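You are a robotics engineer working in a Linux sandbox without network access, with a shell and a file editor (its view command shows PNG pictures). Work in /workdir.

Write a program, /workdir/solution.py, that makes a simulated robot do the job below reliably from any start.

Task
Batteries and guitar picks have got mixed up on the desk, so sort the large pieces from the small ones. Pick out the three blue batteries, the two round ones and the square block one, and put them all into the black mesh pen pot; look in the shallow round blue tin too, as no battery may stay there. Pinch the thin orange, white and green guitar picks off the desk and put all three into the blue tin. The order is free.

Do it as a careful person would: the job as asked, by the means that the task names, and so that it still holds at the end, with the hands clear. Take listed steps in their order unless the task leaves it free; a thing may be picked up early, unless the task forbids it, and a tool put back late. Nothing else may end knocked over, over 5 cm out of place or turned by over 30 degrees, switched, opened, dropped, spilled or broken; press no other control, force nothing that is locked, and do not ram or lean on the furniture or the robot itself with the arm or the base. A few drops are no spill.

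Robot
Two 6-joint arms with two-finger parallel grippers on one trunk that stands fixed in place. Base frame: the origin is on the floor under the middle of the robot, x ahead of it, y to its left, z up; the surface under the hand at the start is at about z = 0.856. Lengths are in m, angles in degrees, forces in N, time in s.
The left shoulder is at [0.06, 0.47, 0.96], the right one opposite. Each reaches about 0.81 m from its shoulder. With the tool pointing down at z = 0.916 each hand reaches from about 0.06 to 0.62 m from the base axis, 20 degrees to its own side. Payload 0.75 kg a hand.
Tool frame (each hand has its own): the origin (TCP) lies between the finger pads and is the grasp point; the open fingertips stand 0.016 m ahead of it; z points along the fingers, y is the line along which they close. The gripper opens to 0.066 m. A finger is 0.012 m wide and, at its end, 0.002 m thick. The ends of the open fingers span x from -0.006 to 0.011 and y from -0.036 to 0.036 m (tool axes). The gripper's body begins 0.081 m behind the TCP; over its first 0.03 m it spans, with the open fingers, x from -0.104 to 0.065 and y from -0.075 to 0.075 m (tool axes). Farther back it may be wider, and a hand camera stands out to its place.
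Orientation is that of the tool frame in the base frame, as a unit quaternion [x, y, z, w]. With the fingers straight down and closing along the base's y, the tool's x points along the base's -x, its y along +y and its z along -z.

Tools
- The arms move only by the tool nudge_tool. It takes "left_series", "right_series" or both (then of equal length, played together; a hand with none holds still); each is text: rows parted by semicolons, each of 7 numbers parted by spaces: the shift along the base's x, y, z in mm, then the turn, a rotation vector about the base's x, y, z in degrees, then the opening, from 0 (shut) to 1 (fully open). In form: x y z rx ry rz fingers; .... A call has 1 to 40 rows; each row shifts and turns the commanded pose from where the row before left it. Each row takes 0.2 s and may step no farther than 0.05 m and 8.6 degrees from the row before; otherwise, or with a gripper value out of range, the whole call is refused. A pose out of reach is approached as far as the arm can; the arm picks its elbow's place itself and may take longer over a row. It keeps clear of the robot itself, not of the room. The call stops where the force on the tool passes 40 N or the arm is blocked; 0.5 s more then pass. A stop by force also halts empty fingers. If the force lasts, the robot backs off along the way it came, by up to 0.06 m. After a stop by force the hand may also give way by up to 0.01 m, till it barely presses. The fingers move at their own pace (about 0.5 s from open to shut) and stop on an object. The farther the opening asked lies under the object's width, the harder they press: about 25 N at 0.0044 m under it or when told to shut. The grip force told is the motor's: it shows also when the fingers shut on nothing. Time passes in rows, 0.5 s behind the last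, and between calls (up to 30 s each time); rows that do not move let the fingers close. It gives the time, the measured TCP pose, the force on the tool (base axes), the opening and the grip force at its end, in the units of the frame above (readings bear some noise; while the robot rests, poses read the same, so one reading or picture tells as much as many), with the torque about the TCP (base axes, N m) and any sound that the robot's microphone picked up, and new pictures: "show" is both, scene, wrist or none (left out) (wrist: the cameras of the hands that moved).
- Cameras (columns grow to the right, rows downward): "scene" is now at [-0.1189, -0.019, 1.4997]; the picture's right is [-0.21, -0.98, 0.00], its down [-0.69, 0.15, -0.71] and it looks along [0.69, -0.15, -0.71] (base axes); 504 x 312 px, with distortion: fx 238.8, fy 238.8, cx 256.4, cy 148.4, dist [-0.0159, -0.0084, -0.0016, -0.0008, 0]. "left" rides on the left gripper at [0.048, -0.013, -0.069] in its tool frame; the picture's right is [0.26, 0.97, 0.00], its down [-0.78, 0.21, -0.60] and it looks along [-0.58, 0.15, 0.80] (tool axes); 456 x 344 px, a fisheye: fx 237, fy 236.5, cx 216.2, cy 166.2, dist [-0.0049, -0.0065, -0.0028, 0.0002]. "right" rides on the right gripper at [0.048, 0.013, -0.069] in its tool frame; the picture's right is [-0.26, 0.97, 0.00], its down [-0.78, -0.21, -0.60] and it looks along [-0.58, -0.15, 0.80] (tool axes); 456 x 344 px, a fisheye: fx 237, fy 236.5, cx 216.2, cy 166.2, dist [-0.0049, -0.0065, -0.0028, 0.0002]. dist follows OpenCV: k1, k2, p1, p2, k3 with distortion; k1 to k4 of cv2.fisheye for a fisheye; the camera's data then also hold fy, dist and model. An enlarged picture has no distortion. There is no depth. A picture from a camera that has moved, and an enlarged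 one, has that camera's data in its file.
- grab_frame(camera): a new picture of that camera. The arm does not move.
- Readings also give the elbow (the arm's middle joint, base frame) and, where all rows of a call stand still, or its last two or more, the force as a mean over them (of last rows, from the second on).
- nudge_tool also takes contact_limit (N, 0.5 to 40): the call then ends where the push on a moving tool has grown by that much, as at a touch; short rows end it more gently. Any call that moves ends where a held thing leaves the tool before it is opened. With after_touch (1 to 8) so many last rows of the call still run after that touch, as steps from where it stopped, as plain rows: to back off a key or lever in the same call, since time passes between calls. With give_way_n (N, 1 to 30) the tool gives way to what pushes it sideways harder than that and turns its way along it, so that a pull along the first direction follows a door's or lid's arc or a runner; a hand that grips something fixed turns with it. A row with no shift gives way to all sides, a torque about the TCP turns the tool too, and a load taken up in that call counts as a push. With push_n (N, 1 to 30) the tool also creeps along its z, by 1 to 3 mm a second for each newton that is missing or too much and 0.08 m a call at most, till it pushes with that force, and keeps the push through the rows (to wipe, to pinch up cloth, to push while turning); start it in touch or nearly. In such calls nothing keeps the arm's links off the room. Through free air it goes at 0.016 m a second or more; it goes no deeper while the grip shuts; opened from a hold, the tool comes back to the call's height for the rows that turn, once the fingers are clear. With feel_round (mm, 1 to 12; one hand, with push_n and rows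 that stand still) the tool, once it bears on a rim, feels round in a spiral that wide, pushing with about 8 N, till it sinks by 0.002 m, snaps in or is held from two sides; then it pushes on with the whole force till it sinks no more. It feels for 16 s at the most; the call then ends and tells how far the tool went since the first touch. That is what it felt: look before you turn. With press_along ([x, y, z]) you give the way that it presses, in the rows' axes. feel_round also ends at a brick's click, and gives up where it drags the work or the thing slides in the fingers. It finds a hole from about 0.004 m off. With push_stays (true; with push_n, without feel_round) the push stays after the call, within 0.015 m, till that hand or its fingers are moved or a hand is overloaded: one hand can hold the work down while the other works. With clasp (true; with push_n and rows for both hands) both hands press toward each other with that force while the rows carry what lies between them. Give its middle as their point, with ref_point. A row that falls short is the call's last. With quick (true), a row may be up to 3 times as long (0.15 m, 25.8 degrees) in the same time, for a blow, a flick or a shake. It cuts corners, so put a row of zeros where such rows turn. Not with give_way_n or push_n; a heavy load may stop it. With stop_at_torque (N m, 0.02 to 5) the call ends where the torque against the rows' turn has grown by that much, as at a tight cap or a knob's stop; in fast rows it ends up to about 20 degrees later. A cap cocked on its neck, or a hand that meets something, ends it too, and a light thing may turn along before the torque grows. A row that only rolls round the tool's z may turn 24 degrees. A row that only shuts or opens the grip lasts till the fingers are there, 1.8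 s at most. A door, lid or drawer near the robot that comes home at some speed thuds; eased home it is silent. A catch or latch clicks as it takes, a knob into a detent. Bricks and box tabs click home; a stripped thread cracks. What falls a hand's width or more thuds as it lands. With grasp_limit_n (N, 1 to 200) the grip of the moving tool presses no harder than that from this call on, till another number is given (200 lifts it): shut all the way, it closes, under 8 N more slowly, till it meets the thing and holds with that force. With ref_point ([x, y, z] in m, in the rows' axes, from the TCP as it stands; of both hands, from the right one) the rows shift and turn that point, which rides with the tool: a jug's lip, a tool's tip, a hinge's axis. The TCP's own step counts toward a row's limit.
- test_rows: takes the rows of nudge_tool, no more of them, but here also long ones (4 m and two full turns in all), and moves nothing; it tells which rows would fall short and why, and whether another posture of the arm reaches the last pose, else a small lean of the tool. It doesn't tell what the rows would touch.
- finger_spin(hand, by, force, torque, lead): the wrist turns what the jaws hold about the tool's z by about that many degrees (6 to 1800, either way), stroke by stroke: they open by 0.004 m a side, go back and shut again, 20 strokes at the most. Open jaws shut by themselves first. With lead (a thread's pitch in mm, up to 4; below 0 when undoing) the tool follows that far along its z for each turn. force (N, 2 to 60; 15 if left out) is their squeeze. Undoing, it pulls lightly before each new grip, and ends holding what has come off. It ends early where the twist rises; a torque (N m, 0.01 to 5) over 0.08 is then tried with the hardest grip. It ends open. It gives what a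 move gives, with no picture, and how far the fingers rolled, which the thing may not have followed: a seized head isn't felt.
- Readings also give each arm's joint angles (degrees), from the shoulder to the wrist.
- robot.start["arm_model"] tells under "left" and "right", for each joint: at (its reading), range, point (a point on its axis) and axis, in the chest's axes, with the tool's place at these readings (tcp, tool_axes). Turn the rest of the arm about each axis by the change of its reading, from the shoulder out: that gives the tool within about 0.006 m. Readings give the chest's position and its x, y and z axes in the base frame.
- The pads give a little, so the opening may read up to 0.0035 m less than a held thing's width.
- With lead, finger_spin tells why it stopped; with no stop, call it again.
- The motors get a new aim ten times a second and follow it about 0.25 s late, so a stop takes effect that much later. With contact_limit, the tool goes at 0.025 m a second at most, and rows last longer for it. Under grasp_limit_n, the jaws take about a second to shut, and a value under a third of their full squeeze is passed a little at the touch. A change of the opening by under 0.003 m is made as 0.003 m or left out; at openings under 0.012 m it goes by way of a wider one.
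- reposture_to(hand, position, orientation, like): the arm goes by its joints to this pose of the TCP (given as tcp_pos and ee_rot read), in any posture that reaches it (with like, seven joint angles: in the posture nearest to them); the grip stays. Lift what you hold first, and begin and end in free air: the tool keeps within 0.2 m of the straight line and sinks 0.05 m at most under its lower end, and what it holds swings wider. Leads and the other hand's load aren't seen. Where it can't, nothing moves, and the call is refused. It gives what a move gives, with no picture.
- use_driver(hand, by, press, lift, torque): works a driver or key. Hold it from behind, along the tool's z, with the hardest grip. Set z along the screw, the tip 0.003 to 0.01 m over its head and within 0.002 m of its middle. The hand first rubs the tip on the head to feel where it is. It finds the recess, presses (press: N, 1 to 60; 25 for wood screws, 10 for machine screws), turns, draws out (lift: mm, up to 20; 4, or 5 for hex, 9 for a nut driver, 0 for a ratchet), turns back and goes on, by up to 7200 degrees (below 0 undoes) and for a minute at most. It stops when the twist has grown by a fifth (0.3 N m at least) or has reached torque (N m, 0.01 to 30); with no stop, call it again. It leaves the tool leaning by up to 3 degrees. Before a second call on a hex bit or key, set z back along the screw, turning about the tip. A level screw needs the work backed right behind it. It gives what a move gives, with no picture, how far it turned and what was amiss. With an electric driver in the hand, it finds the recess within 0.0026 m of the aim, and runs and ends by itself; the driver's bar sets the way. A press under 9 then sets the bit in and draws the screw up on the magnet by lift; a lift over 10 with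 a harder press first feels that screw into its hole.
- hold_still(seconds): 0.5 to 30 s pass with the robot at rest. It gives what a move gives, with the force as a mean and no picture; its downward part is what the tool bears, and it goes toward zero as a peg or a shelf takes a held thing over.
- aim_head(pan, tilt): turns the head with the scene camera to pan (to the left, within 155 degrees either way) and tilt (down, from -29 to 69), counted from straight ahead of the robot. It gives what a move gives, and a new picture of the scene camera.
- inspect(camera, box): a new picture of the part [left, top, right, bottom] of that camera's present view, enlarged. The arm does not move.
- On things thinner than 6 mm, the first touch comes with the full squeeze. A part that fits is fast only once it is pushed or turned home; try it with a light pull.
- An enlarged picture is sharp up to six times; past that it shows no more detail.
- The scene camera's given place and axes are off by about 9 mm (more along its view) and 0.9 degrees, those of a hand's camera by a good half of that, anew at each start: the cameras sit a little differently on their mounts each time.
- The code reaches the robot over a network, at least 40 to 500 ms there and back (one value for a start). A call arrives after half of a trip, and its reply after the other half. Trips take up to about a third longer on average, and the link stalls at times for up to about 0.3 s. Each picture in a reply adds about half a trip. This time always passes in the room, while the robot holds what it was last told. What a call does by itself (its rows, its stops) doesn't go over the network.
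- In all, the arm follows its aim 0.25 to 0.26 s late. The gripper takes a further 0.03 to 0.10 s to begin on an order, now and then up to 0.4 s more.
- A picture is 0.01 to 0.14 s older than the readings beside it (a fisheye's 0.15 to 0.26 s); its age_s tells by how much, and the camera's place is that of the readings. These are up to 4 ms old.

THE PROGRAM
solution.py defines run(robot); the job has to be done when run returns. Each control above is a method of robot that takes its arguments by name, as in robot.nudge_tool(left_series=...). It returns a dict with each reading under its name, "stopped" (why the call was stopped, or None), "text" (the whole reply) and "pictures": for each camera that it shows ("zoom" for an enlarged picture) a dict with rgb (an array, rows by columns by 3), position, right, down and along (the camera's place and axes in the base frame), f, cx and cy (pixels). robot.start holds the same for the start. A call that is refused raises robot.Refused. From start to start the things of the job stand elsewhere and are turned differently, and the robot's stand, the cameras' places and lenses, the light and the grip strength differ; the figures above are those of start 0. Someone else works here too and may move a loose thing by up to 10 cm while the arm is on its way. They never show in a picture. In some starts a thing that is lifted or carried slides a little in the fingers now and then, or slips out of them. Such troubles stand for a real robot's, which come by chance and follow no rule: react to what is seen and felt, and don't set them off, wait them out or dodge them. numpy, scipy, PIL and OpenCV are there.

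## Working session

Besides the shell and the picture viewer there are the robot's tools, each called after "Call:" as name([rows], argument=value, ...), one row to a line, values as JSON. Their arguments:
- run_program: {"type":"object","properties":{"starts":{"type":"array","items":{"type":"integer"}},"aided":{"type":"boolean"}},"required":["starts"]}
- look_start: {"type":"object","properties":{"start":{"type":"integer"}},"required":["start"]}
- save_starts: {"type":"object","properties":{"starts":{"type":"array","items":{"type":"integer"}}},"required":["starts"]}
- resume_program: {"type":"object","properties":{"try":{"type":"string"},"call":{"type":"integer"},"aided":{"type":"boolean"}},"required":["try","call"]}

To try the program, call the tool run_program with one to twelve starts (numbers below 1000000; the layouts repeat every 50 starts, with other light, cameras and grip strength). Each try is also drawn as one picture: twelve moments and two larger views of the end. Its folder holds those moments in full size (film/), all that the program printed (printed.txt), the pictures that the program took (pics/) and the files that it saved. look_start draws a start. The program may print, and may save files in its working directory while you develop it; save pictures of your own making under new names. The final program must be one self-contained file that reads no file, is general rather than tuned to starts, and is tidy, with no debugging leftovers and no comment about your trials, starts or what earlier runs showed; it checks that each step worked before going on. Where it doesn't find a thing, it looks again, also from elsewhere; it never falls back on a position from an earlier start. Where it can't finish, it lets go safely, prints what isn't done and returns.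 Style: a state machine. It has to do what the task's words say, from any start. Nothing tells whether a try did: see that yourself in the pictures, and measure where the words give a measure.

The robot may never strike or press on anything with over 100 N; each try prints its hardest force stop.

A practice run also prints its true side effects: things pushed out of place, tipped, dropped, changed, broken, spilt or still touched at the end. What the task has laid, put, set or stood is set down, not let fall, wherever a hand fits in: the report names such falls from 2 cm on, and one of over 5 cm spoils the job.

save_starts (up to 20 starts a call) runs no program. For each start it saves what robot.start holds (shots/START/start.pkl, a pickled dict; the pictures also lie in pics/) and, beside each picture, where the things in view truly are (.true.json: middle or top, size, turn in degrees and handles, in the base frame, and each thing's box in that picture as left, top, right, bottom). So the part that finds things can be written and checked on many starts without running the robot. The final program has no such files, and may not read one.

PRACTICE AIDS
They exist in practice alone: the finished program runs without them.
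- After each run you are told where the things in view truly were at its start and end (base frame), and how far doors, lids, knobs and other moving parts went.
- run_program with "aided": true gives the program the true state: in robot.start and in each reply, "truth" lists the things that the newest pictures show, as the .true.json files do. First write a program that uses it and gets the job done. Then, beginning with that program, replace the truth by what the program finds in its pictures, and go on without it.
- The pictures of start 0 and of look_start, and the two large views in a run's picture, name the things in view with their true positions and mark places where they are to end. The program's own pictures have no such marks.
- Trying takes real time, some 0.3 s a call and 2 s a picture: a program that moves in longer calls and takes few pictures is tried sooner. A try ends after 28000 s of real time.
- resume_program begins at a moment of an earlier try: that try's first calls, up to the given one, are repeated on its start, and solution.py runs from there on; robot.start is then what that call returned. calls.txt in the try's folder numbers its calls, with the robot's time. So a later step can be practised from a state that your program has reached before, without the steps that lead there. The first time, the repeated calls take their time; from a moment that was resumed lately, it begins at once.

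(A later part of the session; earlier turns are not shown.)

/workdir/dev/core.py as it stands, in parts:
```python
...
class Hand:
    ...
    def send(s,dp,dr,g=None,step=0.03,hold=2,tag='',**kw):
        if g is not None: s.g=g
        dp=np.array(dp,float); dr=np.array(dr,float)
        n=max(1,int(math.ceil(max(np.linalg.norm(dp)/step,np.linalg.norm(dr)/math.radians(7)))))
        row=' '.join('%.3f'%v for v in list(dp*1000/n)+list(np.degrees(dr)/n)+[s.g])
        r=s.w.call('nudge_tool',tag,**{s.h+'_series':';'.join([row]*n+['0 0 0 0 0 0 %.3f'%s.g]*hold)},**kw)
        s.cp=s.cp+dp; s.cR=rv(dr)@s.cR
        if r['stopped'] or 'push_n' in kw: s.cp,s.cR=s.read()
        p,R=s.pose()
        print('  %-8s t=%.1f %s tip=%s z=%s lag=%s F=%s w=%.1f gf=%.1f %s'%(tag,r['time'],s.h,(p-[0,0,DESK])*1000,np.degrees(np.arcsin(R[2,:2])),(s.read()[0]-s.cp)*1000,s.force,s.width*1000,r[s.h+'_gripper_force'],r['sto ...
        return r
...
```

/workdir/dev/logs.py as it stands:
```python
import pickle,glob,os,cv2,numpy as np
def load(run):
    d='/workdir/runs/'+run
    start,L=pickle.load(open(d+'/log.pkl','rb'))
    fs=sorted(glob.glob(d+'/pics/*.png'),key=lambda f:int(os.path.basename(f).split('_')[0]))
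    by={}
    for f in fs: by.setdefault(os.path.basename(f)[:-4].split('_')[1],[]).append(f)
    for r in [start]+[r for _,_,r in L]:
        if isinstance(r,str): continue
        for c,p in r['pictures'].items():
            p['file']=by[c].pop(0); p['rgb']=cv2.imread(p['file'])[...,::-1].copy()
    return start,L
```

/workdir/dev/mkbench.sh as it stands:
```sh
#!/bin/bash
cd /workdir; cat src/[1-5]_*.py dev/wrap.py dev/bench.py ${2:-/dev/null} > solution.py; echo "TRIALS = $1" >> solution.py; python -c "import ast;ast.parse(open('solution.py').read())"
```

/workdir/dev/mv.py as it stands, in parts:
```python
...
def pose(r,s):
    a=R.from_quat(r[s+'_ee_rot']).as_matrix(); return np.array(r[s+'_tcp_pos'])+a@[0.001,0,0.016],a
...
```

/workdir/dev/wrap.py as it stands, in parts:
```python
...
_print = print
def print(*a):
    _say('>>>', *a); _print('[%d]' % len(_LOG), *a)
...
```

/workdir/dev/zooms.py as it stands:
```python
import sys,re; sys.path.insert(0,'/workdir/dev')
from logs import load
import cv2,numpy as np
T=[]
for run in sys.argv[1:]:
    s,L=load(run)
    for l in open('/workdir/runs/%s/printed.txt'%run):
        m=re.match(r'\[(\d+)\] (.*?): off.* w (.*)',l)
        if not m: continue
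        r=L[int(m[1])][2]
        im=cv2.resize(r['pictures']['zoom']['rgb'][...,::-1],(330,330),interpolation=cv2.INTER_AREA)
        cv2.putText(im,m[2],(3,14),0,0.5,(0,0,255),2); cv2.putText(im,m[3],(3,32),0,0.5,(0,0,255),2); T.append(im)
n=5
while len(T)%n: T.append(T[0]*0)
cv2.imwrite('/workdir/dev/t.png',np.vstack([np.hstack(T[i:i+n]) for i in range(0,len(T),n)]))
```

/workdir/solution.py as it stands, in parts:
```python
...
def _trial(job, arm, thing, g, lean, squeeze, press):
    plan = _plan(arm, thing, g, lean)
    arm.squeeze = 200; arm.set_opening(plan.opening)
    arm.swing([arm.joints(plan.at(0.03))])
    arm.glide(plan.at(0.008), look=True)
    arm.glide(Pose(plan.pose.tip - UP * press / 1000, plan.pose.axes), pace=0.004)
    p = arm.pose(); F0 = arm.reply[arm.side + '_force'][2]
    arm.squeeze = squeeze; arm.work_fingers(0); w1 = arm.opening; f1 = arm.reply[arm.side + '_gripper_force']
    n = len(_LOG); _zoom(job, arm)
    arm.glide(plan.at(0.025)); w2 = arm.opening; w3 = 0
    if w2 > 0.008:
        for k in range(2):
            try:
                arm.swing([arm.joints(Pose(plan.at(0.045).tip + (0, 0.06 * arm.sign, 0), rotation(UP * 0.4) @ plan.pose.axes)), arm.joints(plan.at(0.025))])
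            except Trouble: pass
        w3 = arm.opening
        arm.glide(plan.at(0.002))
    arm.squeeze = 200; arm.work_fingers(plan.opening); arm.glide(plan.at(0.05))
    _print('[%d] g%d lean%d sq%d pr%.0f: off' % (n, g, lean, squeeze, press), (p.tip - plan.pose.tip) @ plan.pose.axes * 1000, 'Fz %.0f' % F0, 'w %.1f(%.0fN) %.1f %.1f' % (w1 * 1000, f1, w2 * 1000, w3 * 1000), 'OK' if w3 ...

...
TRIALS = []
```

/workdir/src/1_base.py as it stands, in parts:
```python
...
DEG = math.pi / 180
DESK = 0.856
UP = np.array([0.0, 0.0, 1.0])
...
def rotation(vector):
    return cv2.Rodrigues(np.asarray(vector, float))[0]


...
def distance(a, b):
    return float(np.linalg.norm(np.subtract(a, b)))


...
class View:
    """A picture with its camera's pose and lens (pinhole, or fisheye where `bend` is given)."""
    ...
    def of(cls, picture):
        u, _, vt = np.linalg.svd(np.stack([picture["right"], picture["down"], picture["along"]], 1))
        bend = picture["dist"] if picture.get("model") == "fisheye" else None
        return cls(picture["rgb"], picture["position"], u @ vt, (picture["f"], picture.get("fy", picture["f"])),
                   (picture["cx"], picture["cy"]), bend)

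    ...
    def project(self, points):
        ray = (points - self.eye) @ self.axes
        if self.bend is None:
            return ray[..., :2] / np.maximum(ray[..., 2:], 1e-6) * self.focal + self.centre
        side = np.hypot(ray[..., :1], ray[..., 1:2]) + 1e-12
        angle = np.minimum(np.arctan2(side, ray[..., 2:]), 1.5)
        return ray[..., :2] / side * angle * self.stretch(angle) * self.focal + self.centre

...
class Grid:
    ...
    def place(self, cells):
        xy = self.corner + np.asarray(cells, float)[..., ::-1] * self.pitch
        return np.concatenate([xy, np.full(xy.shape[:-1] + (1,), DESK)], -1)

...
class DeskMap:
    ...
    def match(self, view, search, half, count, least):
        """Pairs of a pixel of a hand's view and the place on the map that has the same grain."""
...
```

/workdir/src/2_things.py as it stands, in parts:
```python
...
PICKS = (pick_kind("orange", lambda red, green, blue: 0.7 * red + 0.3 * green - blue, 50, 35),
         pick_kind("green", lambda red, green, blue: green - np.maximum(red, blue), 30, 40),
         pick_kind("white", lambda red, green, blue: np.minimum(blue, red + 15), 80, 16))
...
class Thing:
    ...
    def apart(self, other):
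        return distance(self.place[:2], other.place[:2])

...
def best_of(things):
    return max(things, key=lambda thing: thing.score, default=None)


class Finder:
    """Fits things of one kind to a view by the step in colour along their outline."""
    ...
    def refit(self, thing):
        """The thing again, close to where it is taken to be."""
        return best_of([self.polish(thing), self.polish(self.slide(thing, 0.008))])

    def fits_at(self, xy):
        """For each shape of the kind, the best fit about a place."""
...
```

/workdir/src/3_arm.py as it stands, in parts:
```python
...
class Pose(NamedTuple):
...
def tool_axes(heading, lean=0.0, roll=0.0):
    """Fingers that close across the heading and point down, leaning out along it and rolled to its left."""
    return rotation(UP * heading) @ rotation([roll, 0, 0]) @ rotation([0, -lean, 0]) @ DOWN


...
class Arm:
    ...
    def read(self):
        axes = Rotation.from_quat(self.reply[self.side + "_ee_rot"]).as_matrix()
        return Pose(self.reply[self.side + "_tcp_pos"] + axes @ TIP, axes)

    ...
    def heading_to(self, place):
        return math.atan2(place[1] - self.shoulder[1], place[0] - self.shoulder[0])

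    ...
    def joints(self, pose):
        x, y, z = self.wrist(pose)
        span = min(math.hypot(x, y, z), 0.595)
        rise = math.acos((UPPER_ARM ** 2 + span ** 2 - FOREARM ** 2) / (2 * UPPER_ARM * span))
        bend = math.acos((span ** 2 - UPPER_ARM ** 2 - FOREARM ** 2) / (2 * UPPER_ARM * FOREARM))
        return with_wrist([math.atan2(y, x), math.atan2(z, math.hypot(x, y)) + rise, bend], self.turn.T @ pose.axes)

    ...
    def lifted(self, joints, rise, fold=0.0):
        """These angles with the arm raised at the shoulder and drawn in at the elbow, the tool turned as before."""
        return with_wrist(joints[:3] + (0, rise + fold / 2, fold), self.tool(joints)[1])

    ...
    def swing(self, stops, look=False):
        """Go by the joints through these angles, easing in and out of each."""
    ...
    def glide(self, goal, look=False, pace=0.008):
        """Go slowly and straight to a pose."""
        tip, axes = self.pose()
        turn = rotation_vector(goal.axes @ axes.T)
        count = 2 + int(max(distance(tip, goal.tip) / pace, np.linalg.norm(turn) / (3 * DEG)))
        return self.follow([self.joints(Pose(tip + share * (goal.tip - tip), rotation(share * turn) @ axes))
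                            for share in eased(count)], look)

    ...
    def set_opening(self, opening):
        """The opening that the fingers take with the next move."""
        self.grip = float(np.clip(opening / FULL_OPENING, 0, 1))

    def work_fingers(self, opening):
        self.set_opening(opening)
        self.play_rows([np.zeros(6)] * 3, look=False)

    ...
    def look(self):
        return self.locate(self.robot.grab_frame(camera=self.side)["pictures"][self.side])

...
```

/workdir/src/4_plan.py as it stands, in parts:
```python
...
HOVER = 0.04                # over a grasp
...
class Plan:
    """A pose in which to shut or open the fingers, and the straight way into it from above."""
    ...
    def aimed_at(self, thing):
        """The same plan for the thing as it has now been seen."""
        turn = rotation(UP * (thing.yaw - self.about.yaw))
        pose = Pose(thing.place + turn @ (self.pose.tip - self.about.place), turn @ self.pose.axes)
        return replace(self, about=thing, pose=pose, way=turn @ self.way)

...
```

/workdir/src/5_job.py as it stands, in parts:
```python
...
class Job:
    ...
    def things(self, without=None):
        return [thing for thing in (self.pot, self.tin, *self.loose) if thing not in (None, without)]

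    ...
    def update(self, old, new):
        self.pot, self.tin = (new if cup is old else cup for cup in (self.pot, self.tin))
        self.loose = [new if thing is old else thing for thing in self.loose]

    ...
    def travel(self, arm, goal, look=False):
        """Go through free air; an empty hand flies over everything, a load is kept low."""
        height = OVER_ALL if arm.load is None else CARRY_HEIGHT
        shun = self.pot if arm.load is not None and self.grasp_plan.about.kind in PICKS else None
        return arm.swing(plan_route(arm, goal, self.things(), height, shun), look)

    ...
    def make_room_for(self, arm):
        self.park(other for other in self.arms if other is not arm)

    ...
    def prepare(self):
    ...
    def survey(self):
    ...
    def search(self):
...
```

Call:
run_program(starts=[1,4], aided=true)

```text
start 1: the program ran to its end; ended at 262 s after 201 calls; force stops 0; side effects: none; picture: runs/015_start1/film.png
truly, at the start (base frame, m): aa battery middle [0.43, -0.05, 0.867], turned -90.0 degrees; pen pot middle [0.545, -0.05, 0.905], turned -90.0 degrees; aa battery middle [0.429, -0.379, 0.863], turned 18.0 degrees; block battery middle [0.475, 0.125, 0.88], turned -77.0 degrees; guitar pick middle [0.529, 0.03, 0.857], turned -91.0 degrees; pick tin middle [0.43, -0.05, 0.867], turned -90.0 degrees; guitar pick middle [0.401, -0.254, 0.857], turned -105.0 degrees; guitar pick middle [0.515, -0.124, 0.857], turned 59.0 degrees; Space key middle [0.587, 0.51, 0.873], slid to -0.0 (shut 0.0, open 0.003); right Alt key middle [0.589, 0.44, 0.873], slid to -0.0 (shut 0.0, open 0.003); Sys key middle [0.589, 0.416, 0.873], slid to -0.0 (shut 0.0, open 0.003); Menu key middle [0.59, 0.393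, 0.873], slid to -0.0 (shut 0.0, open 0.003); M key middle [0.607, 0.475, 0.873], slid to -0.0 (shut 0.0, open 0.003); N key middle [0.606, 0.494, 0.873], slid to -0.0 (shut 0.0, open 0.003); comma key middle [0.607, 0.457, 0.873], slid to -0.0 (shut 0.0, open 0.003); B key middle [0.606, 0.513, 0.873], slid to -0.0 (shut 0.0, open 0.003)
truly, at the end (base frame, m): aa battery middle [0.43, -0.05, 0.867], turned -90.0 degrees; pen pot middle [0.545, -0.05, 0.905], turned -90.0 degrees; aa battery middle [0.429, -0.379, 0.863], turned 18.0 degrees; block battery middle [0.475, 0.125, 0.88], turned -77.0 degrees; guitar pick middle [0.529, 0.03, 0.857], turned -91.0 degrees; pick tin middle [0.43, -0.05, 0.867], turned -90.0 degrees; guitar pick middle [0.401, -0.254, 0.857], turned -105.0 degrees; guitar pick middle [0.515, -0.124, 0.857], turned 59.0 degrees; desk up button middle [0.296, -0.168, 0.819], slid to -0.0 (shut 0.0, open 0.002); desk 2 button middle [0.296, -0.151, 0.819], slid to -0.0 (shut 0.0, open 0.002); desk down button middle [0.296, -0.185, 0.819], slid to -0.0 (shut 0.0, open 0.002); desk 1 button middle [0.296, -0.134, 0.819], slid to -0.0 (shut 0.0, open 0.002); patch cable plug middle [0.613, -0.12, 0.862], turned 180.0 degrees; right click button middle [0.626, 0.011, 0.876], slid to -0.0 (shut 0.0, open 0.001); left click button middle [0.621, 0.047, 0.876], slid to -0.0 (shut 0.0, open 0.001); patch cable plug middle [0.693, -0.15, 0.862], turned 180.0 degrees
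truly, parts that move: Space key slides from 0 (shut) to 3 (open) mm: -0 at the start, -0 to -0 on the way, -0 at the end; right Alt key slides from 0 (shut) to 3 (open) mm: -0 at the start, -0 to -0 on the way, -0 at the end; Sys key slides from 0 (shut) to 3 (open) mm: -0 at the start, -0 to -0 on the way, -0 at the end; Menu key slides from 0 (shut) to 3 (open) mm: -0 at the start, -0 to -0 on the way, -0 at the end; M key slides from 0 (shut) to 3 (open) mm: -0 at the start, -0 to -0 on the way, -0 at the end; N key slides from 0 (shut) to 3 (open) mm: -0 at the start, -0 to -0 on the way, -0 at the end; comma key slides from 0 (shut) to 3 (open) mm: -0 at the start, -0 to -0 on the way, -0 at the end; B key slides from 0 (shut) to 3 (open) mm: -0 at the start, -0 to -0 on the way, -0 at the end
pr su t=262 cpu=12

start 4: the program ran to its end; ended at 251 s after 175 calls; force stops 0; side effects: none; picture: runs/015_start4/film.png
truly, at the start (base frame, m): aa battery middle [0.43, -0.05, 0.867], turned -90.0 degrees; pen pot middle [0.495, 0.071, 0.905], turned -79.0 degrees; aa battery middle [0.443, -0.276, 0.863], turned -47.0 degrees; block battery middle [0.591, 0.119, 0.88], turned 74.0 degrees; guitar pick middle [0.457, 0.18, 0.857], turned 112.0 degrees; pick tin middle [0.43, -0.05, 0.867], turned -90.0 degrees; guitar pick middle [0.347, -0.232, 0.857], turned -12.0 degrees; guitar pick middle [0.532, -0.125, 0.857], turned 160.0 degrees; patch cable plug middle [0.613, -0.12, 0.862], turned 180.0 degrees; patch cable plug middle [0.613, -0.075, 0.862], turned -180.0 degrees; left click button middle [0.621, 0.047, 0.876], slid to -0.0 (shut 0.0, open 0.001); number pad comma key middle [0.594, 0.224, 0.873], slid to -0.0 (shut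 0.0, open 0.003); right click button middle [0.626, 0.011, 0.876], slid to -0.0 (shut 0.0, open 0.001); number pad dot key middle [0.594, 0.243, 0.873], slid to -0.0 (shut 0.0, open 0.003); number pad Ent key middle [0.613, 0.224, 0.873], slid to -0.0 (shut 0.0, open 0.003)
truly, at the end (base frame, m): aa battery middle [0.43, -0.05, 0.867], turned -90.0 degrees; pen pot middle [0.495, 0.071, 0.905], turned -79.0 degrees; aa battery middle [0.443, -0.276, 0.863], turned -47.0 degrees; block battery middle [0.591, 0.119, 0.88], turned 74.0 degrees; guitar pick middle [0.457, 0.18, 0.857], turned 112.0 degrees; pick tin middle [0.43, -0.05, 0.867], turned -90.0 degrees; guitar pick middle [0.347, -0.232, 0.857], turned -12.0 degrees; guitar pick middle [0.532, -0.125, 0.857], turned 160.0 degrees; desk up button middle [0.296, -0.168, 0.819], slid to -0.0 (shut 0.0, open 0.002); desk down button middle [0.296, -0.185, 0.819], slid to -0.0 (shut 0.0, open 0.002); desk 2 button middle [0.296, -0.151, 0.819], slid to -0.0 (shut 0.0, open 0.002); desk 1 button middle [0.296, -0.134, 0.819], slid to -0.0 (shut 0.0, open 0.002); patch cable plug middle [0.613, -0.12, 0.862], turned 180.0 degrees; patch cable plug middle [0.613, -0.075, 0.862], turned -180.0 degrees; right click button middle [0.626, 0.011, 0.876], slid to -0.0 (shut 0.0, open 0.001); patch cable plug middle [0.693, -0.15, 0.862], turned 180.0 degrees
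truly, parts that move: left click button slides from 0 (shut) to 1 (open) mm: -0 at the start, -0 to -0 on the way, -0 at the end; number pad comma key slides from 0 (shut) to 3 (open) mm: -0 at the start, -0 to -0 on the way, -0 at the end; right click button slides from 0 (shut) to 1 (open) mm: -0 at the start, -0 to -0 on the way, -0 at the end; number pad dot key slides from 0 (shut) to 3 (open) mm: -0 at the start, -0 to -0 on the way, -0 at the end; number pad Ent key slides from 0 (shut) to 3 (open) mm: -0 at the start, -0 to -0 on the way, -0 at the end; Space key slides from 0 (shut) to 3 (open) mm: -0 at the start, -0 to -0 on the way, -0 at the end; right Alt key slides from 0 (shut) to 3 (open) mm: -0 at the start, -0 to -0 on the way, -0 at the end; Sys key slides from 0 (shut) to 3 (open) mm: -0 at the start, -0 to -0 on the way, -0 at the end
pr su t=251 cpu=15
```

```bash
cd /workdir; cat runs/015_start*/bench.txt; grep -h "calibrate\|tilt" runs/015_start*/trace.txt
```

```text
left op 66 lean -0.04 roll -1.90 z -0.48 k 2 Fz 11.1 pairs 165
left op 66 lean 0.03 roll 0.04 z -1.17 k 3 Fz 9.4 pairs 162
left op 66 lean 0.05 roll 1.92 z -0.10 k 3 Fz 15.3 pairs 174
left op 4 lean 0.32 roll 0.04 z -1.42 k 4 Fz 16.7 pairs None
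left op 4 lean -24.16 roll -0.03 z 0.93 k 2 Fz 12.4 pairs 41
left op 4 lean -11.79 roll 0.40 z -0.18 k 2 Fz 3.3 pairs None
left op 4 lean -6.08 roll -0.02 z -1.13 k 3 Fz 15.8 pairs None
left op 4 lean 5.95 roll -0.02 z 0.95 k 2 Fz 11.4 pairs None
left op 4 lean 11.78 roll 0.04 z 2.64 k 1 Fz 12.1 pairs None
left op 4 lean 24.21 roll 0.00 z 5.09 k -1 Fz 22.0 pairs None
right op 66 lean 0.31 roll -1.84 z -0.40 k 5 Fz 11.5 pairs 127
right op 66 lean 0.34 roll 0.12 z -1.33 k 5 Fz 6.5 pairs 127
right op 66 lean 0.36 roll 1.77 z -0.27 k 3 Fz 13.2 pairs 134
right op 4 lean -0.54 roll 0.14 z -1.69 k 2 Fz 9.7 pairs 32
right op 4 lean -23.82 roll -0.01 z 4.01 k 1 Fz 3.5 pairs 82
right op 4 lean -11.39 roll -0.06 z 0.23 k 1 Fz 0.3 pairs 56
right op 4 lean -5.32 roll 0.07 z -0.50 k 3 Fz 13.2 pairs 43
right op 4 lean 6.46 roll 0.29 z -0.18 k 3 Fz 14.1 pairs 26
right op 4 lean 12.73 roll 0.06 z 0.21 k 2 Fz 10.6 pairs 28
right op 4 lean 25.36 roll 0.39 z 1.99 k 2 Fz 16.0 pairs 32
left op 66 lean 0.25 roll -1.45 z 1.57 k 2 Fz 13.7 pairs 175
left op 66 lean 0.10 roll 0.01 z 0.70 k 2 Fz 12.7 pairs 167
left op 66 lean 0.53 roll 2.01 z 1.95 k 1 Fz 0.4 pairs 187
left op 4 lean 0.05 roll 0.07 z 0.76 k 2 Fz 14.7 pairs 78
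left op 4 lean -24.15 roll 0.01 z 3.47 k 0 Fz 8.6 pairs 117
left op 4 lean -11.96 roll -0.08 z 2.10 k 2 Fz 13.6 pairs 87
left op 4 lean -6.11 roll 0.25 z 1.47 k 2 Fz 10.9 pairs 84
left op 4 lean 6.09 roll -0.12 z 1.26 k 2 Fz 13.5 pairs 80
left op 4 lean 12.11 roll 0.10 z 1.84 k 2 Fz 7.7 pairs 88
left op 4 lean 24.40 roll 0.17 z 3.00 k 1 Fz 6.2 pairs 95
right op 66 lean 0.05 roll -2.06 z 2.79 k 1 Fz 7.2 pairs 207
right op 66 lean 0.11 roll 0.13 z 1.45 k 1 Fz 2.6 pairs 198
right op 66 lean 0.21 roll 1.99 z 2.21 k 2 Fz 8.0 pairs 195
right op 4 lean 0.07 roll -0.14 z 1.17 k 2 Fz 10.5 pairs 79
right op 4 lean -24.08 roll 0.34 z 3.84 k 0 Fz 7.9 pairs 106
right op 4 lean -12.00 roll 0.16 z 2.53 k 1 Fz 11.4 pairs 85
right op 4 lean -5.65 roll -0.06 z 1.84 k 1 Fz 3.2 pairs 82
right op 4 lean 6.12 roll 0.13 z 1.72 k 1 Fz 14.7 pairs 67
right op 4 lean 11.91 roll -0.18 z 2.30 k 0 Fz 10.9 pairs 72
right op 4 lean 24.06 roll -0.11 z 3.39 k 0 Fz 9.0 pairs 76
[10]   calibrate True [ 33.6 -13.  -78.5]
[14]   calibrate True [ 42.9   8.2 -89.5]
[15]   tilt [-0.24, -0.31, 0.0]
[11]   calibrate False [ 46.9 -12.  -85.7]
[13]   calibrate True [ 45.5 -15.4 -80.7]
[17]   calibrate False [ 46.9  13.8 -84.5]
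[19]   calibrate True [ 45.9   9.5 -85.4]
[20]   tilt [0.46, -0.32, 0.0]
```

```bash
cd /workdir && python - <<'E'
import json,glob,numpy as np
D=[]
for n in range(30):
    t=json.load(open(glob.glob('shots/%d/pics/*scene.true.json'%n)[0]))
    t=t if isinstance(t,list) else t['things']
    for x in t:
        if x['name']=='guitar pick':
            c=x['centre']; D.append((round(float(np.hypot(c[0]-0.06,0.47-abs(c[1]))),3),n,c[0],c[1]))
D.sort(); print(len(D)); print([d for d in D if d[0]>0.55]); print(sorted(D,key=lambda d:d[2])[:8]); print(sorted(D,key=lambda d:d[3])[:5])
E
cat > dev/bench.py <<'E'

# ===== bench =====
_out = open('bench.txt', 'w')
def P(*a): _print(*a, file=_out, flush=True)
def _find(job, arm, thing):
    view = arm.look()
    F = Finder(view, thing.kind, job.pot, job.tin)
    f = best_of(F.fits_at(thing.place[:2]))
    if f.score < 0.6:
        f = best_of(F.search())
    return f

def _plan(arm, thing, g, dx=0, lean=0):
    direction, width, _ = thing.shape.grips[g]
    heading = max((thing.yaw + direction + f * DEG for f in (-90, 90)), key=lambda h: math.cos(h - arm.heading_to(thing.place)))
    axes = tool_axes(heading, lean * DEG)
    mid = rotation(UP * (thing.yaw + direction)) @ [(-0.002, 0.002, 0.003)[g], 0, 0]
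    return Plan(arm, thing, Pose(thing.place + mid + axes[:, 0] * dx / 1000, axes), UP, HOVER, width + 0.012, 0, thing.shape.grips[g])

def _zoom(job, arm):
    v = View.of(job.robot.start['pictures'][arm.side]); v.eye, v.axes = arm.camera
    m = v.project(np.zeros(3))
    job.robot.inspect(camera=arm.side, box=[float(e) for e in (*m - 55, *m + 55)])

def _touch(arm, goal, step=0.0015):
    for k in range(8):
        z = arm.read().tip[2]
        arm.glide(Pose(np.append(goal.tip[:2], arm.pose().tip[2] - step), goal.axes), pace=0.004)
        if z - arm.read().tip[2] < 0.0003 and arm.pose().tip[2] < goal.tip[2] + 0.004: return k
    return -1

def _drag(job, arm, thing, to, lean, push):
    axes = tool_axes(arm.heading_to(thing.place), lean * DEG)
    on = Pose(thing.place + UP * 0.0012 - axes[:, 0] * (0.0055 if lean else 0), axes)
    at = lambda h: Pose(on.tip + UP * h, axes)
    arm.set_opening(0.03); arm.swing([arm.joints(at(0.035))]); arm.glide(at(0.012), look=True)
    arm.set_opening(0.007); arm.glide(at(0.004)); _touch(arm, on)
    d = (np.array(to) - thing.place[:2]); n = 1 + int(np.linalg.norm(d) / 0.004); p0 = arm.pose().tip
    rows = ['%.2f %.2f 0 0 0 0 %.3f' % (*d * 1000 / n, arm.grip)] * n
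    for i in range(0, n, 40):
        arm.reply = job.robot.nudge_tool(**{arm.side + '_series': ';'.join(rows[i:i + 40])}, push_n=push, press_along=[0, 0, -1])
    p1 = arm.pose().tip; F = arm.reply[arm.side + '_force']; st = arm.reply['stopped']
    arm.play[:] = 0; arm.play[1] = -1
    arm.set_opening(0.007); arm.glide(Pose(p1 + UP * 0.02, axes)); arm.set_opening(0.034); arm.glide(Pose(p1 + UP * 0.05, axes))
    f = _find(job, arm, replace(thing, place=np.append(to, DESK)))
    P('drag lean', lean, 'push', push, 'asked', d * 1000, 'hand', (p1 - p0) * 1000, 'pick', f and (f.place - thing.place) * 1000, 'F', F, st)
    return f

def _run(robot):
    job = Job(robot); job.prepare(); job.survey()
    def choose():
        c = [(distance(t.place[:2], a.shoulder[:2]), i, j) for i, t in enumerate(job.loose) if t.kind in PICKS for j, a in enumerate(job.arms)
             if all(t.apart(o) > 0.06 + o.shape.radius for o in job.things(t) if o.kind not in PICKS)]
        _, i, j = min(c); t, a = job.loose[i], job.arms[j]
        home = max(product(np.arange(0.38, 0.48, 0.01), a.sign * np.arange(0.1, 0.26, 0.01)), key=lambda p: min(0.09, min(distance(p, o.place[:2]) - o.shape.radius for o in job.things(t))) - 0.2 * distance(p, t.place[:2]))
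        return t, a, np.array(home)
    thing, arm, home = choose(); job.make_room_for(arm)
    job.travel(arm, _plan(arm, thing, 0).at(0.06))
    for i, trial in enumerate(TRIALS):
        try:
            f = _find(job, arm, thing)
            if f is None or f.apart(thing) > 0.04:
                P('lost sight', f and f.apart(thing))
                arm.swing([arm.lifted(arm.joints(arm.pose()), 5 * DEG)]); job.survey(); thing, arm, home = choose(); job.make_room_for(arm)
                job.travel(arm, _plan(arm, thing, 0).at(0.06)); f = _find(job, arm, thing)
            if distance(f.place[:2], home) > 0.03: f = _drag(job, arm, f, home, (20, 30, 10)[i % 3], (3, 5)[i % 2]) or f
            job.update(thing, f); thing = f
            f = _trial(job, arm, thing, home, *trial)
            job.update(thing, f); thing = f
        except Trouble as t:
            P(trial, 'trouble', str(t)[:90]); arm.load = None; arm.squeeze = 200
            arm.set_opening(0.04); arm.swing([arm.lifted(arm.joints(arm.pose()), 5 * DEG)])

def _trial(job, arm, thing, home, g, squeeze, dx, gap=3):
    plan = _plan(arm, thing, g, dx)
    arm.squeeze = 200; arm.set_opening(plan.opening)
    arm.swing([arm.joints(plan.at(0.03))])
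    v = arm.glide(plan.at(0.01), look=True)
    thing = Finder(v, thing.kind).refit(thing); plan = plan.aimed_at(thing)
    arm.set_opening(plan.grip[1] + 2 * gap / 1000)
    arm.glide(plan.at(0.004)); k = _touch(arm, plan.pose)
    p = arm.pose(); F0 = arm.reply[arm.side + '_force'][2]
    arm.squeeze = squeeze; arm.work_fingers(0); w1 = arm.opening; f1 = arm.reply[arm.side + '_gripper_force']; p1 = arm.pose()
    n = len(_LOG); _zoom(job, arm); w2 = w3 = 0
    try:
        arm.glide(plan.at(0.025)); w2 = arm.opening
        if w2 > 0.008:
            there = plan.aimed_at(replace(thing, place=np.append(home, DESK), yaw=thing.yaw + (0.6 if n % 3 else -1.2)))
            for k in range(2):
                arm.swing([arm.joints(Pose(plan.at(0.045).tip + (0, 0.06 * arm.sign, 0), tool_axes(arm.heading_to(home), 0.3))), arm.joints(there.at(0.025))])
            w3 = arm.opening
            if w3 > 0.008: arm.glide(there.at(0.003)); plan = there; thing = there.about
    except Trouble as t: P('   ', str(t)[:90])
    arm.squeeze = 200; arm.work_fingers(plan.opening); arm.glide(plan.at(0.05))
    P('[%d] g%d sq%d dx%.0f gap%.0f: off' % (n, g, squeeze, dx, gap), (p.tip - _plan(arm, p and thing, g, dx).pose.tip) @ plan.pose.axes * 1000 if w3 < 0.008 else '', 'mv', (p1.tip - p.tip) @ p.axes * 1000, 'Fz %.0f' % F0, 'w %.1f(%.0fN) %.1f %.1f' % (w1 * 1000, f1, w2 * 1000, w3 * 1000), 'OK' if w3 > 0.008 else 'FAIL')
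    return thing
E
sed -i 's/printed.txt/bench.txt/' dev/zooms.py; dev/mkbench.sh "[(g,sq,0) for rep in range(3) for g in (0,1) for sq in (9,14,200)]"
```

```text
90
[(0.553, 28, 0.476, -0.106), (0.554, 8, 0.567, -0.247), (0.555, 12, 0.451, -0.076), (0.557, 7, 0.506, -0.137), (0.557, 28, 0.464, 0.086), (0.559, 12, 0.497, 0.121), (0.559, 15, 0.484, -0.106), (0.563, 16, 0.458, -0.072), (0.564, 26, 0.57, -0.23), (0.566, 2, 0.475, -0.085), (0.566, 19, 0.529, -0.154), (0.572, 1, 0.515, -0.124), (0.575, 9, 0.493, -0.092), (0.584, 29, 0.495, 0.08), (0.585, 4, 0.532, -0.125), (0.592, 27, 0.538, -0.12), (0.594, 14, 0.518, -0.092), (0.594, 23, 0.518, -0.092), (0.594, 27, 0.496, -0.066), (0.619, 6, 0.582, -0.137), (0.62, 13, 0.582, -0.136), (0.629, 10, 0.576, -0.11), (0.632, 21, 0.618, -0.173), (0.642, 20, 0.601, -0.125), (0.643, 1, 0.529, 0.03), (0.663, 11, 0.622, -0.118)]
[(0.417, 13, 0.319, 0.143), (0.484, 21, 0.321, -0.062), (0.405, 5, 0.323, -0.162), (0.42, 6, 0.323, 0.143), (0.426, 14, 0.332, -0.142), (0.425, 7, 0.333, -0.144), (0.447, 3, 0.335, 0.117), (0.463, 22, 0.335, -0.098)]
[(0.389, 24, 0.412, -0.305), (0.403, 29, 0.421, -0.291), (0.474, 29, 0.491, -0.272), (0.404, 1, 0.401, -0.254), (0.554, 8, 0.567, -0.247)]
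```

Call:
run_program(starts=[1,3], aided=true)

```text
start 1: the program ran to its end; ended at 515 s after 345 calls; force stops 1, the hardest at 40 N; side effects: pick white was dropped, not set down; picture: runs/016_start1/film.png
truly, at the start (base frame, m): aa battery middle [0.43, -0.05, 0.867], turned -90.0 degrees; pen pot middle [0.545, -0.05, 0.905], turned -90.0 degrees; aa battery middle [0.429, -0.379, 0.863], turned 18.0 degrees; block battery middle [0.475, 0.125, 0.88], turned -77.0 degrees; guitar pick middle [0.529, 0.03, 0.857], turned -91.0 degrees; pick tin middle [0.43, -0.05, 0.867], turned -90.0 degrees; guitar pick middle [0.401, -0.254, 0.857], turned -105.0 degrees; guitar pick middle [0.515, -0.124, 0.857], turned 59.0 degrees; Space key middle [0.587, 0.51, 0.873], slid to -0.0 (shut 0.0, open 0.003); right Alt key middle [0.589, 0.44, 0.873], slid to -0.0 (shut 0.0, open 0.003); Sys key middle [0.589, 0.416, 0.873], slid to -0.0 (shut 0.0, open 0.003); Menu key middle [0.59, 0.393, 0.873], slid to -0.0 (shut 0.0, open 0.003); M key middle [0.607, 0.475, 0.873], slid to -0.0 (shut 0.0, open 0.003); N key middle [0.606, 0.494, 0.873], slid to -0.0 (shut 0.0, open 0.003); comma key middle [0.607, 0.457, 0.873], slid to -0.0 (shut 0.0, open 0.003); B key middle [0.606, 0.513, 0.873], slid to -0.0 (shut 0.0, open 0.003)
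truly, at the end (base frame, m): aa battery middle [0.43, -0.05, 0.867], turned -90.0 degrees; pen pot middle [0.545, -0.041, 0.905], turned -90.0 degrees; aa battery middle [0.429, -0.379, 0.863], turned 18.0 degrees; block battery middle [0.475, 0.125, 0.88], turned -77.0 degrees; guitar pick middle [0.529, 0.03, 0.857], turned -91.0 degrees; pick tin middle [0.43, -0.05, 0.867], turned -90.0 degrees; guitar pick middle [0.491, -0.174, 0.857], turned 151.0 degrees; patch cable plug middle [0.613, -0.12, 0.862], turned 180.0 degrees; patch cable plug middle [0.613, -0.075, 0.862], turned -180.0 degrees; patch cable plug middle [0.693, -0.15, 0.862], turned 180.0 degrees; right click button middle [0.626, 0.011, 0.876], slid to -0.0 (shut 0.0, open 0.001); patch cable plug middle [0.693, -0.045, 0.862], turned -180.0 degrees; left click button middle [0.621, 0.047, 0.876], slid to -0.0 (shut 0.0, open 0.001); trackball middle [0.648, 0.032, 0.872], turned -82.0 degrees; patch cable middle [0.75, -0.098, 0.859]; trackball ball middle [0.687, 0.038, 0.894], turned -90.0 degrees
truly, parts that move: Space key slides from 0 (shut) to 3 (open) mm: -0 at the start, -0 to -0 on the way, -0 at the end; right Alt key slides from 0 (shut) to 3 (open) mm: -0 at the start, -0 to -0 on the way, -0 at the end; Sys key slides from 0 (shut) to 3 (open) mm: -0 at the start, -0 to -0 on the way, -0 at the end; Menu key slides from 0 (shut) to 3 (open) mm: -0 at the start, -0 to -0 on the way, -0 at the end; M key slides from 0 (shut) to 3 (open) mm: -0 at the start, -0 to -0 on the way, -0 at the end; N key slides from 0 (shut) to 3 (open) mm: -0 at the start, -0 to -0 on the way, -0 at the end; comma key slides from 0 (shut) to 3 (open) mm: -0 at the start, -0 to -0 on the way, -0 at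 the end; B key slides from 0 (shut) to 3 (open) mm: -0 at the start, -0 to -0 on the way, -0 at the end
pr su su t=515 cpu=24

start 3: the program ran to its end; ended at 649 s after 342 calls; force stops 0; side effects: none; picture: runs/016_start3/film.png
truly, at the start (base frame, m): aa battery middle [0.43, 0.0, 0.867], turned -90.0 degrees; pen pot middle [0.545, 0.0, 0.905], turned -90.0 degrees; aa battery middle [0.392, -0.221, 0.863], turned 97.0 degrees; block battery middle [0.458, 0.204, 0.88], turned 165.0 degrees; guitar pick middle [0.335, 0.117, 0.857], turned 155.0 degrees; pick tin middle [0.43, 0.0, 0.867], turned -90.0 degrees; guitar pick middle [0.379, -0.116, 0.857], turned -114.0 degrees; guitar pick middle [0.477, -0.246, 0.857], turned -132.0 degrees; left click button middle [0.621, 0.097, 0.876], slid to -0.0 (shut 0.0, open 0.001); right click button middle [0.626, 0.061, 0.876], slid to -0.0 (shut 0.0, open 0.001)
truly, at the end (base frame, m): aa battery middle [0.43, 0.0, 0.867], turned -90.0 degrees; pen pot middle [0.545, 0.0, 0.905], turned -90.0 degrees; aa battery middle [0.392, -0.221, 0.863], turned 97.0 degrees; block battery middle [0.458, 0.204, 0.88], turned 165.0 degrees; guitar pick middle [0.447, 0.111, 0.857], turned -64.0 degrees; pick tin middle [0.43, 0.0, 0.867], turned -90.0 degrees; guitar pick middle [0.388, -0.114, 0.857], turned -93.0 degrees; guitar pick middle [0.523, -0.273, 0.857], turned -58.0 degrees; patch cable plug middle [0.613, -0.025, 0.862], turned -180.0 degrees; right click button middle [0.626, 0.061, 0.876], slid to -0.0 (shut 0.0, open 0.001); patch cable plug middle [0.693, -0.1, 0.862], turned 180.0 degrees; left click button middle [0.621, 0.097, 0.876], slid to -0.0 (shut 0.0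, open 0.001); trackball middle [0.648, 0.082, 0.872], turned -82.0 degrees; patch cable plug middle [0.693, 0.005, 0.862], turned -180.0 degrees; Sys key middle [0.589, 0.466, 0.873], slid to -0.0 (shut 0.0, open 0.003); Menu key middle [0.59, 0.443, 0.873], slid to -0.0 (shut 0.0, open 0.003)
truly, parts that move: left click button slides from 0 (shut) to 1 (open) mm: -0 at the start, -0 to -0 on the way, -0 at the end; right click button slides from 0 (shut) to 1 (open) mm: -0 at the start, -0 to -0 on the way, -0 at the end; number pad comma key slides from 0 (shut) to 3 (open) mm: -0 at the start, -0 to -0 on the way, -0 at the end; right Alt key slides from 0 (shut) to 3 (open) mm: -0 at the start, -0 to -0 on the way, -0 at the end; Sys key slides from 0 (shut) to 3 (open) mm: -0 at the start, -0 to -0 on the way, -0 at the end; Menu key slides from 0 (shut) to 3 (open) mm: -0 at the start, -0 to -0 on the way, -0 at the end; right Ctrl key slides from 0 (shut) to 3 (open) mm: -0 at the start, -0 to -0 on the way, -0 at the end; Space key slides from 0 (shut) to 3 (open) mm: -0 at the start, -0 to -0 on the way, -0 at the end
pr su su su t=649 cpu=25
```

```bash
cd /workdir; cat runs/016_start*/bench.txt
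```

```text
(0, 9, 0) trouble the right arm was stopped: stopped in row 1 (right hand): the held thing left the tool; th
drag lean 30 push 5 asked [39. 29.] hand [42.1 30.7 -0.2] pick [42.1 29.5  0. ] F [-12.3, -8.5, 10.9] None
    the right arm was stopped: stopped in row 3 (right hand): the held thing left the tool; th
[53] g0 sq14 dx0 gap3: off [ 0.9 -0.1  1.8] mv [-0.4  2.5 -0.3] Fz 12 w 21.2(13N) 21.2 0.0 FAIL
[67] g0 sq200 dx0 gap3: off [-0.1 -0.   1.6] mv [0.1 0.3 0.1] Fz 7 w 0.0(26N) 0.0 0.0 FAIL
(1, 9, 0) trouble the right arm was stopped: stopped in row 3 (right hand): the held thing left the tool; th
drag lean 30 push 3 asked [ 33.  -18.6] hand [ 30.9 -16.8  -0.3] pick [ 31.8 -18.3   0. ] F [-12.8, -4.5, 8.1] None
[102] g1 sq14 dx0 gap3: off [-0.1 -0.   1.8] mv [-0.3  2.8  0.1] Fz 4 w 0.0(25N) 0.0 0.0 FAIL
drag lean 10 push 5 asked [ 15.3 -26.8] hand [ 12.4 -19.3   0.2] pick [ 11.7 -24.1   0. ] F [9.0, 11.6, 11.7] None
[127] g1 sq200 dx0 gap3: off [0.2 0.1 1.3] mv [-0.4  3.5  0.3] Fz 11 w 0.0(26N) 0.0 0.0 FAIL
drag lean 20 push 3 asked [  0.2 -35. ] hand [  1.5 -29.3  -0.3] pick [  1.9 -30.8   0. ] F [9.7, 10.6, 11.0] None
[153] g0 sq9 dx0 gap3: off [0.  0.  1.5] mv [-0.7  6.5  0. ] Fz 11 w 0.0(4N) 0.0 0.0 FAIL
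lost sight None
drag lean 30 push 5 asked [-44.3 -60.3] hand [-41.8 -52.7  -0.3] pick [-47.3 -57.9   0. ] F [12.2, 11.7, 10.0] None
[185] g0 sq14 dx0 gap3: off [-1.2 -0.4 -3.1] mv [ 0.7 -1.2  2.7] Fz 3 w 0.0(21N) 0.0 0.0 FAIL
(0, 200, 0) trouble the right arm was stopped: stopped in row 1 (right hand): the force on the tool passed its
[207] g1 sq9 dx0 gap3: off [-0.8  0.2 -2.1] mv [ 1.7 -2.1 -1.2] Fz 0 w 0.0(7N) 0.0 0.0 FAIL
[219] g1 sq14 dx0 gap3: off [-0.2 -0.2  1.4] mv [-0.   0.8  0.1] Fz 2 w 0.0(26N) 0.0 0.0 FAIL
drag lean 10 push 5 asked [-8.8 31.8] hand [-5.6 26.  -0.2] pick [-5.5 28.6  0. ] F [-11.4, -12.7, 9.2] None
    the right arm was stopped: stopped in row 3 (right hand): the held thing left the tool; th
[245] g1 sq200 dx0 gap3: off [0.2 0.3 1.8] mv [ 1.2  0.8 -0.2] Fz 2 w 24.6(32N) 0.0 0.0 FAIL
[258] g0 sq9 dx0 gap3: off [-0.4 -0.3  1.1] mv [-1.3 -0.3 -0.1] Fz 0 w 0.0(6N) 0.0 0.0 FAIL
drag lean 30 push 5 asked [-31.3 -14.1] hand [-23.7 -10.8   0.3] pick [-30.6 -14.4   0. ] F [15.5, 8.2, 11.1] None
[279] g0 sq14 dx0 gap3: off [-1.4  1.2 -2.6] mv [0.  0.3 0.7] Fz -1 w 0.0(21N) 0.0 0.0 FAIL
[292] g0 sq200 dx0 gap3: off [0.2 0.3 1.4] mv [-0.8  0.2 -1. ] Fz 6 w 0.0(26N) 0.0 0.0 FAIL
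[305] g1 sq9 dx0 gap3: off [0.  0.2 1.5] mv [ 0.8  1.  -0.1] Fz 2 w 0.0(0N) 0.0 0.0 FAIL
drag lean 30 push 3 asked [-33.9   6.5] hand [-25.6   4.5  -0.2] pick [-31.8   3.8   0. ] F [14.6, 6.7, 9.4] None
[329] g1 sq14 dx0 gap3: off [ 0.  -0.1  1.7] mv [-0.6  5.   0.1] Fz 12 w 0.0(16N) 0.0 0.0 FAIL
    the right arm was stopped: stopped in row 3 (right hand): the held thing left the tool; th
[341] g1 sq200 dx0 gap3: off [ 1.3 -1.3  1.1] mv [-0.1  0.6 -0.3] Fz 4 w 24.6(33N) 0.0 0.0 FAIL
drag lean 20 push 3 asked [66.5 15. ] hand [63.5 10.   0.3] pick [63.4 11.1  0. ] F [-11.2, 5.1, 7.7] None
(0, 9, 0) trouble the left arm was stopped: stopped in row 4 (left hand): the held thing left the tool; the 
(0, 14, 0) trouble the left arm was stopped: stopped in row 1 (left hand): the held thing left the tool; the 
drag lean 10 push 3 asked [ 11.8 -46.5] hand [ 13.3 -44.9  -0.2] pick [ 13.3 -45.8   0. ] F [-9.2, 12.2, 7.3] None
[72] g0 sq200 dx0 gap3: off [ 0.1 -0.6 -0.7] mv [-0.2 -0.5  0. ] Fz 11 w 0.0(19N) 0.0 0.0 FAIL
(1, 9, 0) trouble the left arm was stopped: stopped in row 3 (left hand): the held thing left the tool; the 
[97] g1 sq14 dx0 gap3: off [ 0.7  0.1 -0.4] mv [-0.8 -3.8 -0.3] Fz 13 w 0.0(19N) 0.0 0.0 FAIL
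drag lean 10 push 5 asked [-37.5  34.8] hand [-31.9  32.2   0.2] pick [-36.2  34.5   0. ] F [11.3, -11.1, 10.2] None
[120] g1 sq200 dx0 gap3: off [-0.4  0.1 -0.4] mv [ 0.4 -2.  -0.2] Fz 9 w 0.0(19N) 0.0 0.0 FAIL
drag lean 20 push 3 asked [-27.2  24.9] hand [-19.6  20.2   0.1] pick [-22.4  22.7   0. ] F [11.1, -9.9, 8.2] None
(0, 9, 0) trouble the left arm was stopped: stopped in row 4 (left hand): the held thing left the tool; the 
[150] g0 sq14 dx0 gap3: off [-0.2 -0.9 -0.7] mv [-0.9 -0.2  0.1] Fz 7 w 0.0(13N) 0.0 0.0 FAIL
drag lean 10 push 3 asked [-47.8 -12.2] hand [-40.3 -10.9  -0.2] pick [-43.4 -11.4   0. ] F [12.4, -8.6, 8.1] None
[173] g0 sq200 dx0 gap3: off [-0.8  0.2 -0.7] mv [ 0.3 -0.3  0. ] Fz 12 w 0.0(17N) 0.0 0.0 FAIL
lost sight 0.049084386836241306
[196] g1 sq9 dx0 gap3: off [-1.1 -1.7 -0.2] mv [ 2.7  1.5 -0.1] Fz 1 w 0.0(0N) 0.0 0.0 FAIL
[208] g1 sq14 dx0 gap3: off [ 0.  -0.7 -0.9] mv [ 1.1 -1.   0.2] Fz -1 w 0.0(7N) 0.0 0.0 FAIL
drag lean 10 push 5 asked [ 11.2 -41. ] hand [ 11.4 -31.1  -0.3] pick [ 10.9 -35.7   0. ] F [10.7, 11.5, 10.7] None
[229] g1 sq200 dx0 gap3: off [-0.1  0.  -0.4] mv [0.9 0.4 0.1] Fz 4 w 0.0(16N) 0.0 0.0 FAIL
lost sight 0.04999179962164896
[249] g0 sq9 dx0 gap3: off [ 0.2  0.6 -2.7] mv [-1.2  1.7  0.8] Fz 0 w 0.0(4N) 0.0 0.0 FAIL
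    the right arm was stopped: stopped in row 3 (right hand): the held thing left the tool; th
[260] g0 sq14 dx0 gap3: off [ 1.   1.1 -0.7] mv [-1.2 -1.7  0.4] Fz 6 w 22.0(12N) 0.0 0.0 FAIL
drag lean 10 push 3 asked [43.5  6.6] hand [37.9 11.5 -0.2] pick [37.8 11.9  0. ] F [-12.5, -9.8, 8.3] None
[283] g0 sq200 dx0 gap3: off [ 0.1  1.2 -0.2] mv [-0.3 -1.1 -0. ] Fz 8 w 0.0(19N) 0.0 0.0 FAIL
drag lean 20 push 5 asked [ 33.7 -30.7] hand [ 34.8 -22.8  -1.4] pick [ 27.7 -20.7   0. ] F [-4.1, 0.5, 7.7] None
[305] g1 sq9 dx0 gap3: off  mv [-0.1 -2.3  0.2] Fz 12 w 25.9(7N) 25.8 25.8 OK
[320] g1 sq14 dx0 gap3: off  mv [-1.7  1.1 -0.1] Fz 13 w 25.5(13N) 25.5 25.5 OK
[335] g1 sq200 dx0 gap3: off  mv [-0.4  0.2 -0.1] Fz 12 w 25.2(24N) 25.2 25.1 OK
```

```bash
cd /workdir && cat > dev/zooms.py <<'E'
import sys,re; sys.path.insert(0,'/workdir/dev')
from logs import load
import cv2,numpy as np
T=[]
for run in sys.argv[1:]:
    s,L=load(run)
    for l in open('/workdir/runs/%s/bench.txt'%run):
        m=re.match(r'\[(\d+)\] (.*?): off.* (Fz.*) w (.*)',l)
        if not m: continue
        r=L[int(m[1])][2]
        im=cv2.resize(r['pictures']['zoom']['rgb'][...,::-1],(270,270),interpolation=cv2.INTER_AREA)
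        cv2.putText(im,m[1]+' '+m[2]+' '+m[3],(3,14),0,0.45,(0,0,255),2); cv2.putText(im,m[4],(3,32),0,0.45,(0,0,255),2); T.append(im)
n=6
while len(T)%n: T.append(T[0]*0)
cv2.imwrite('/workdir/dev/t.png',np.vstack([np.hstack(T[i:i+n]) for i in range(0,len(T),n)]))
E
python dev/zooms.py 016_start1 016_start3
```

```text
(no output)
```

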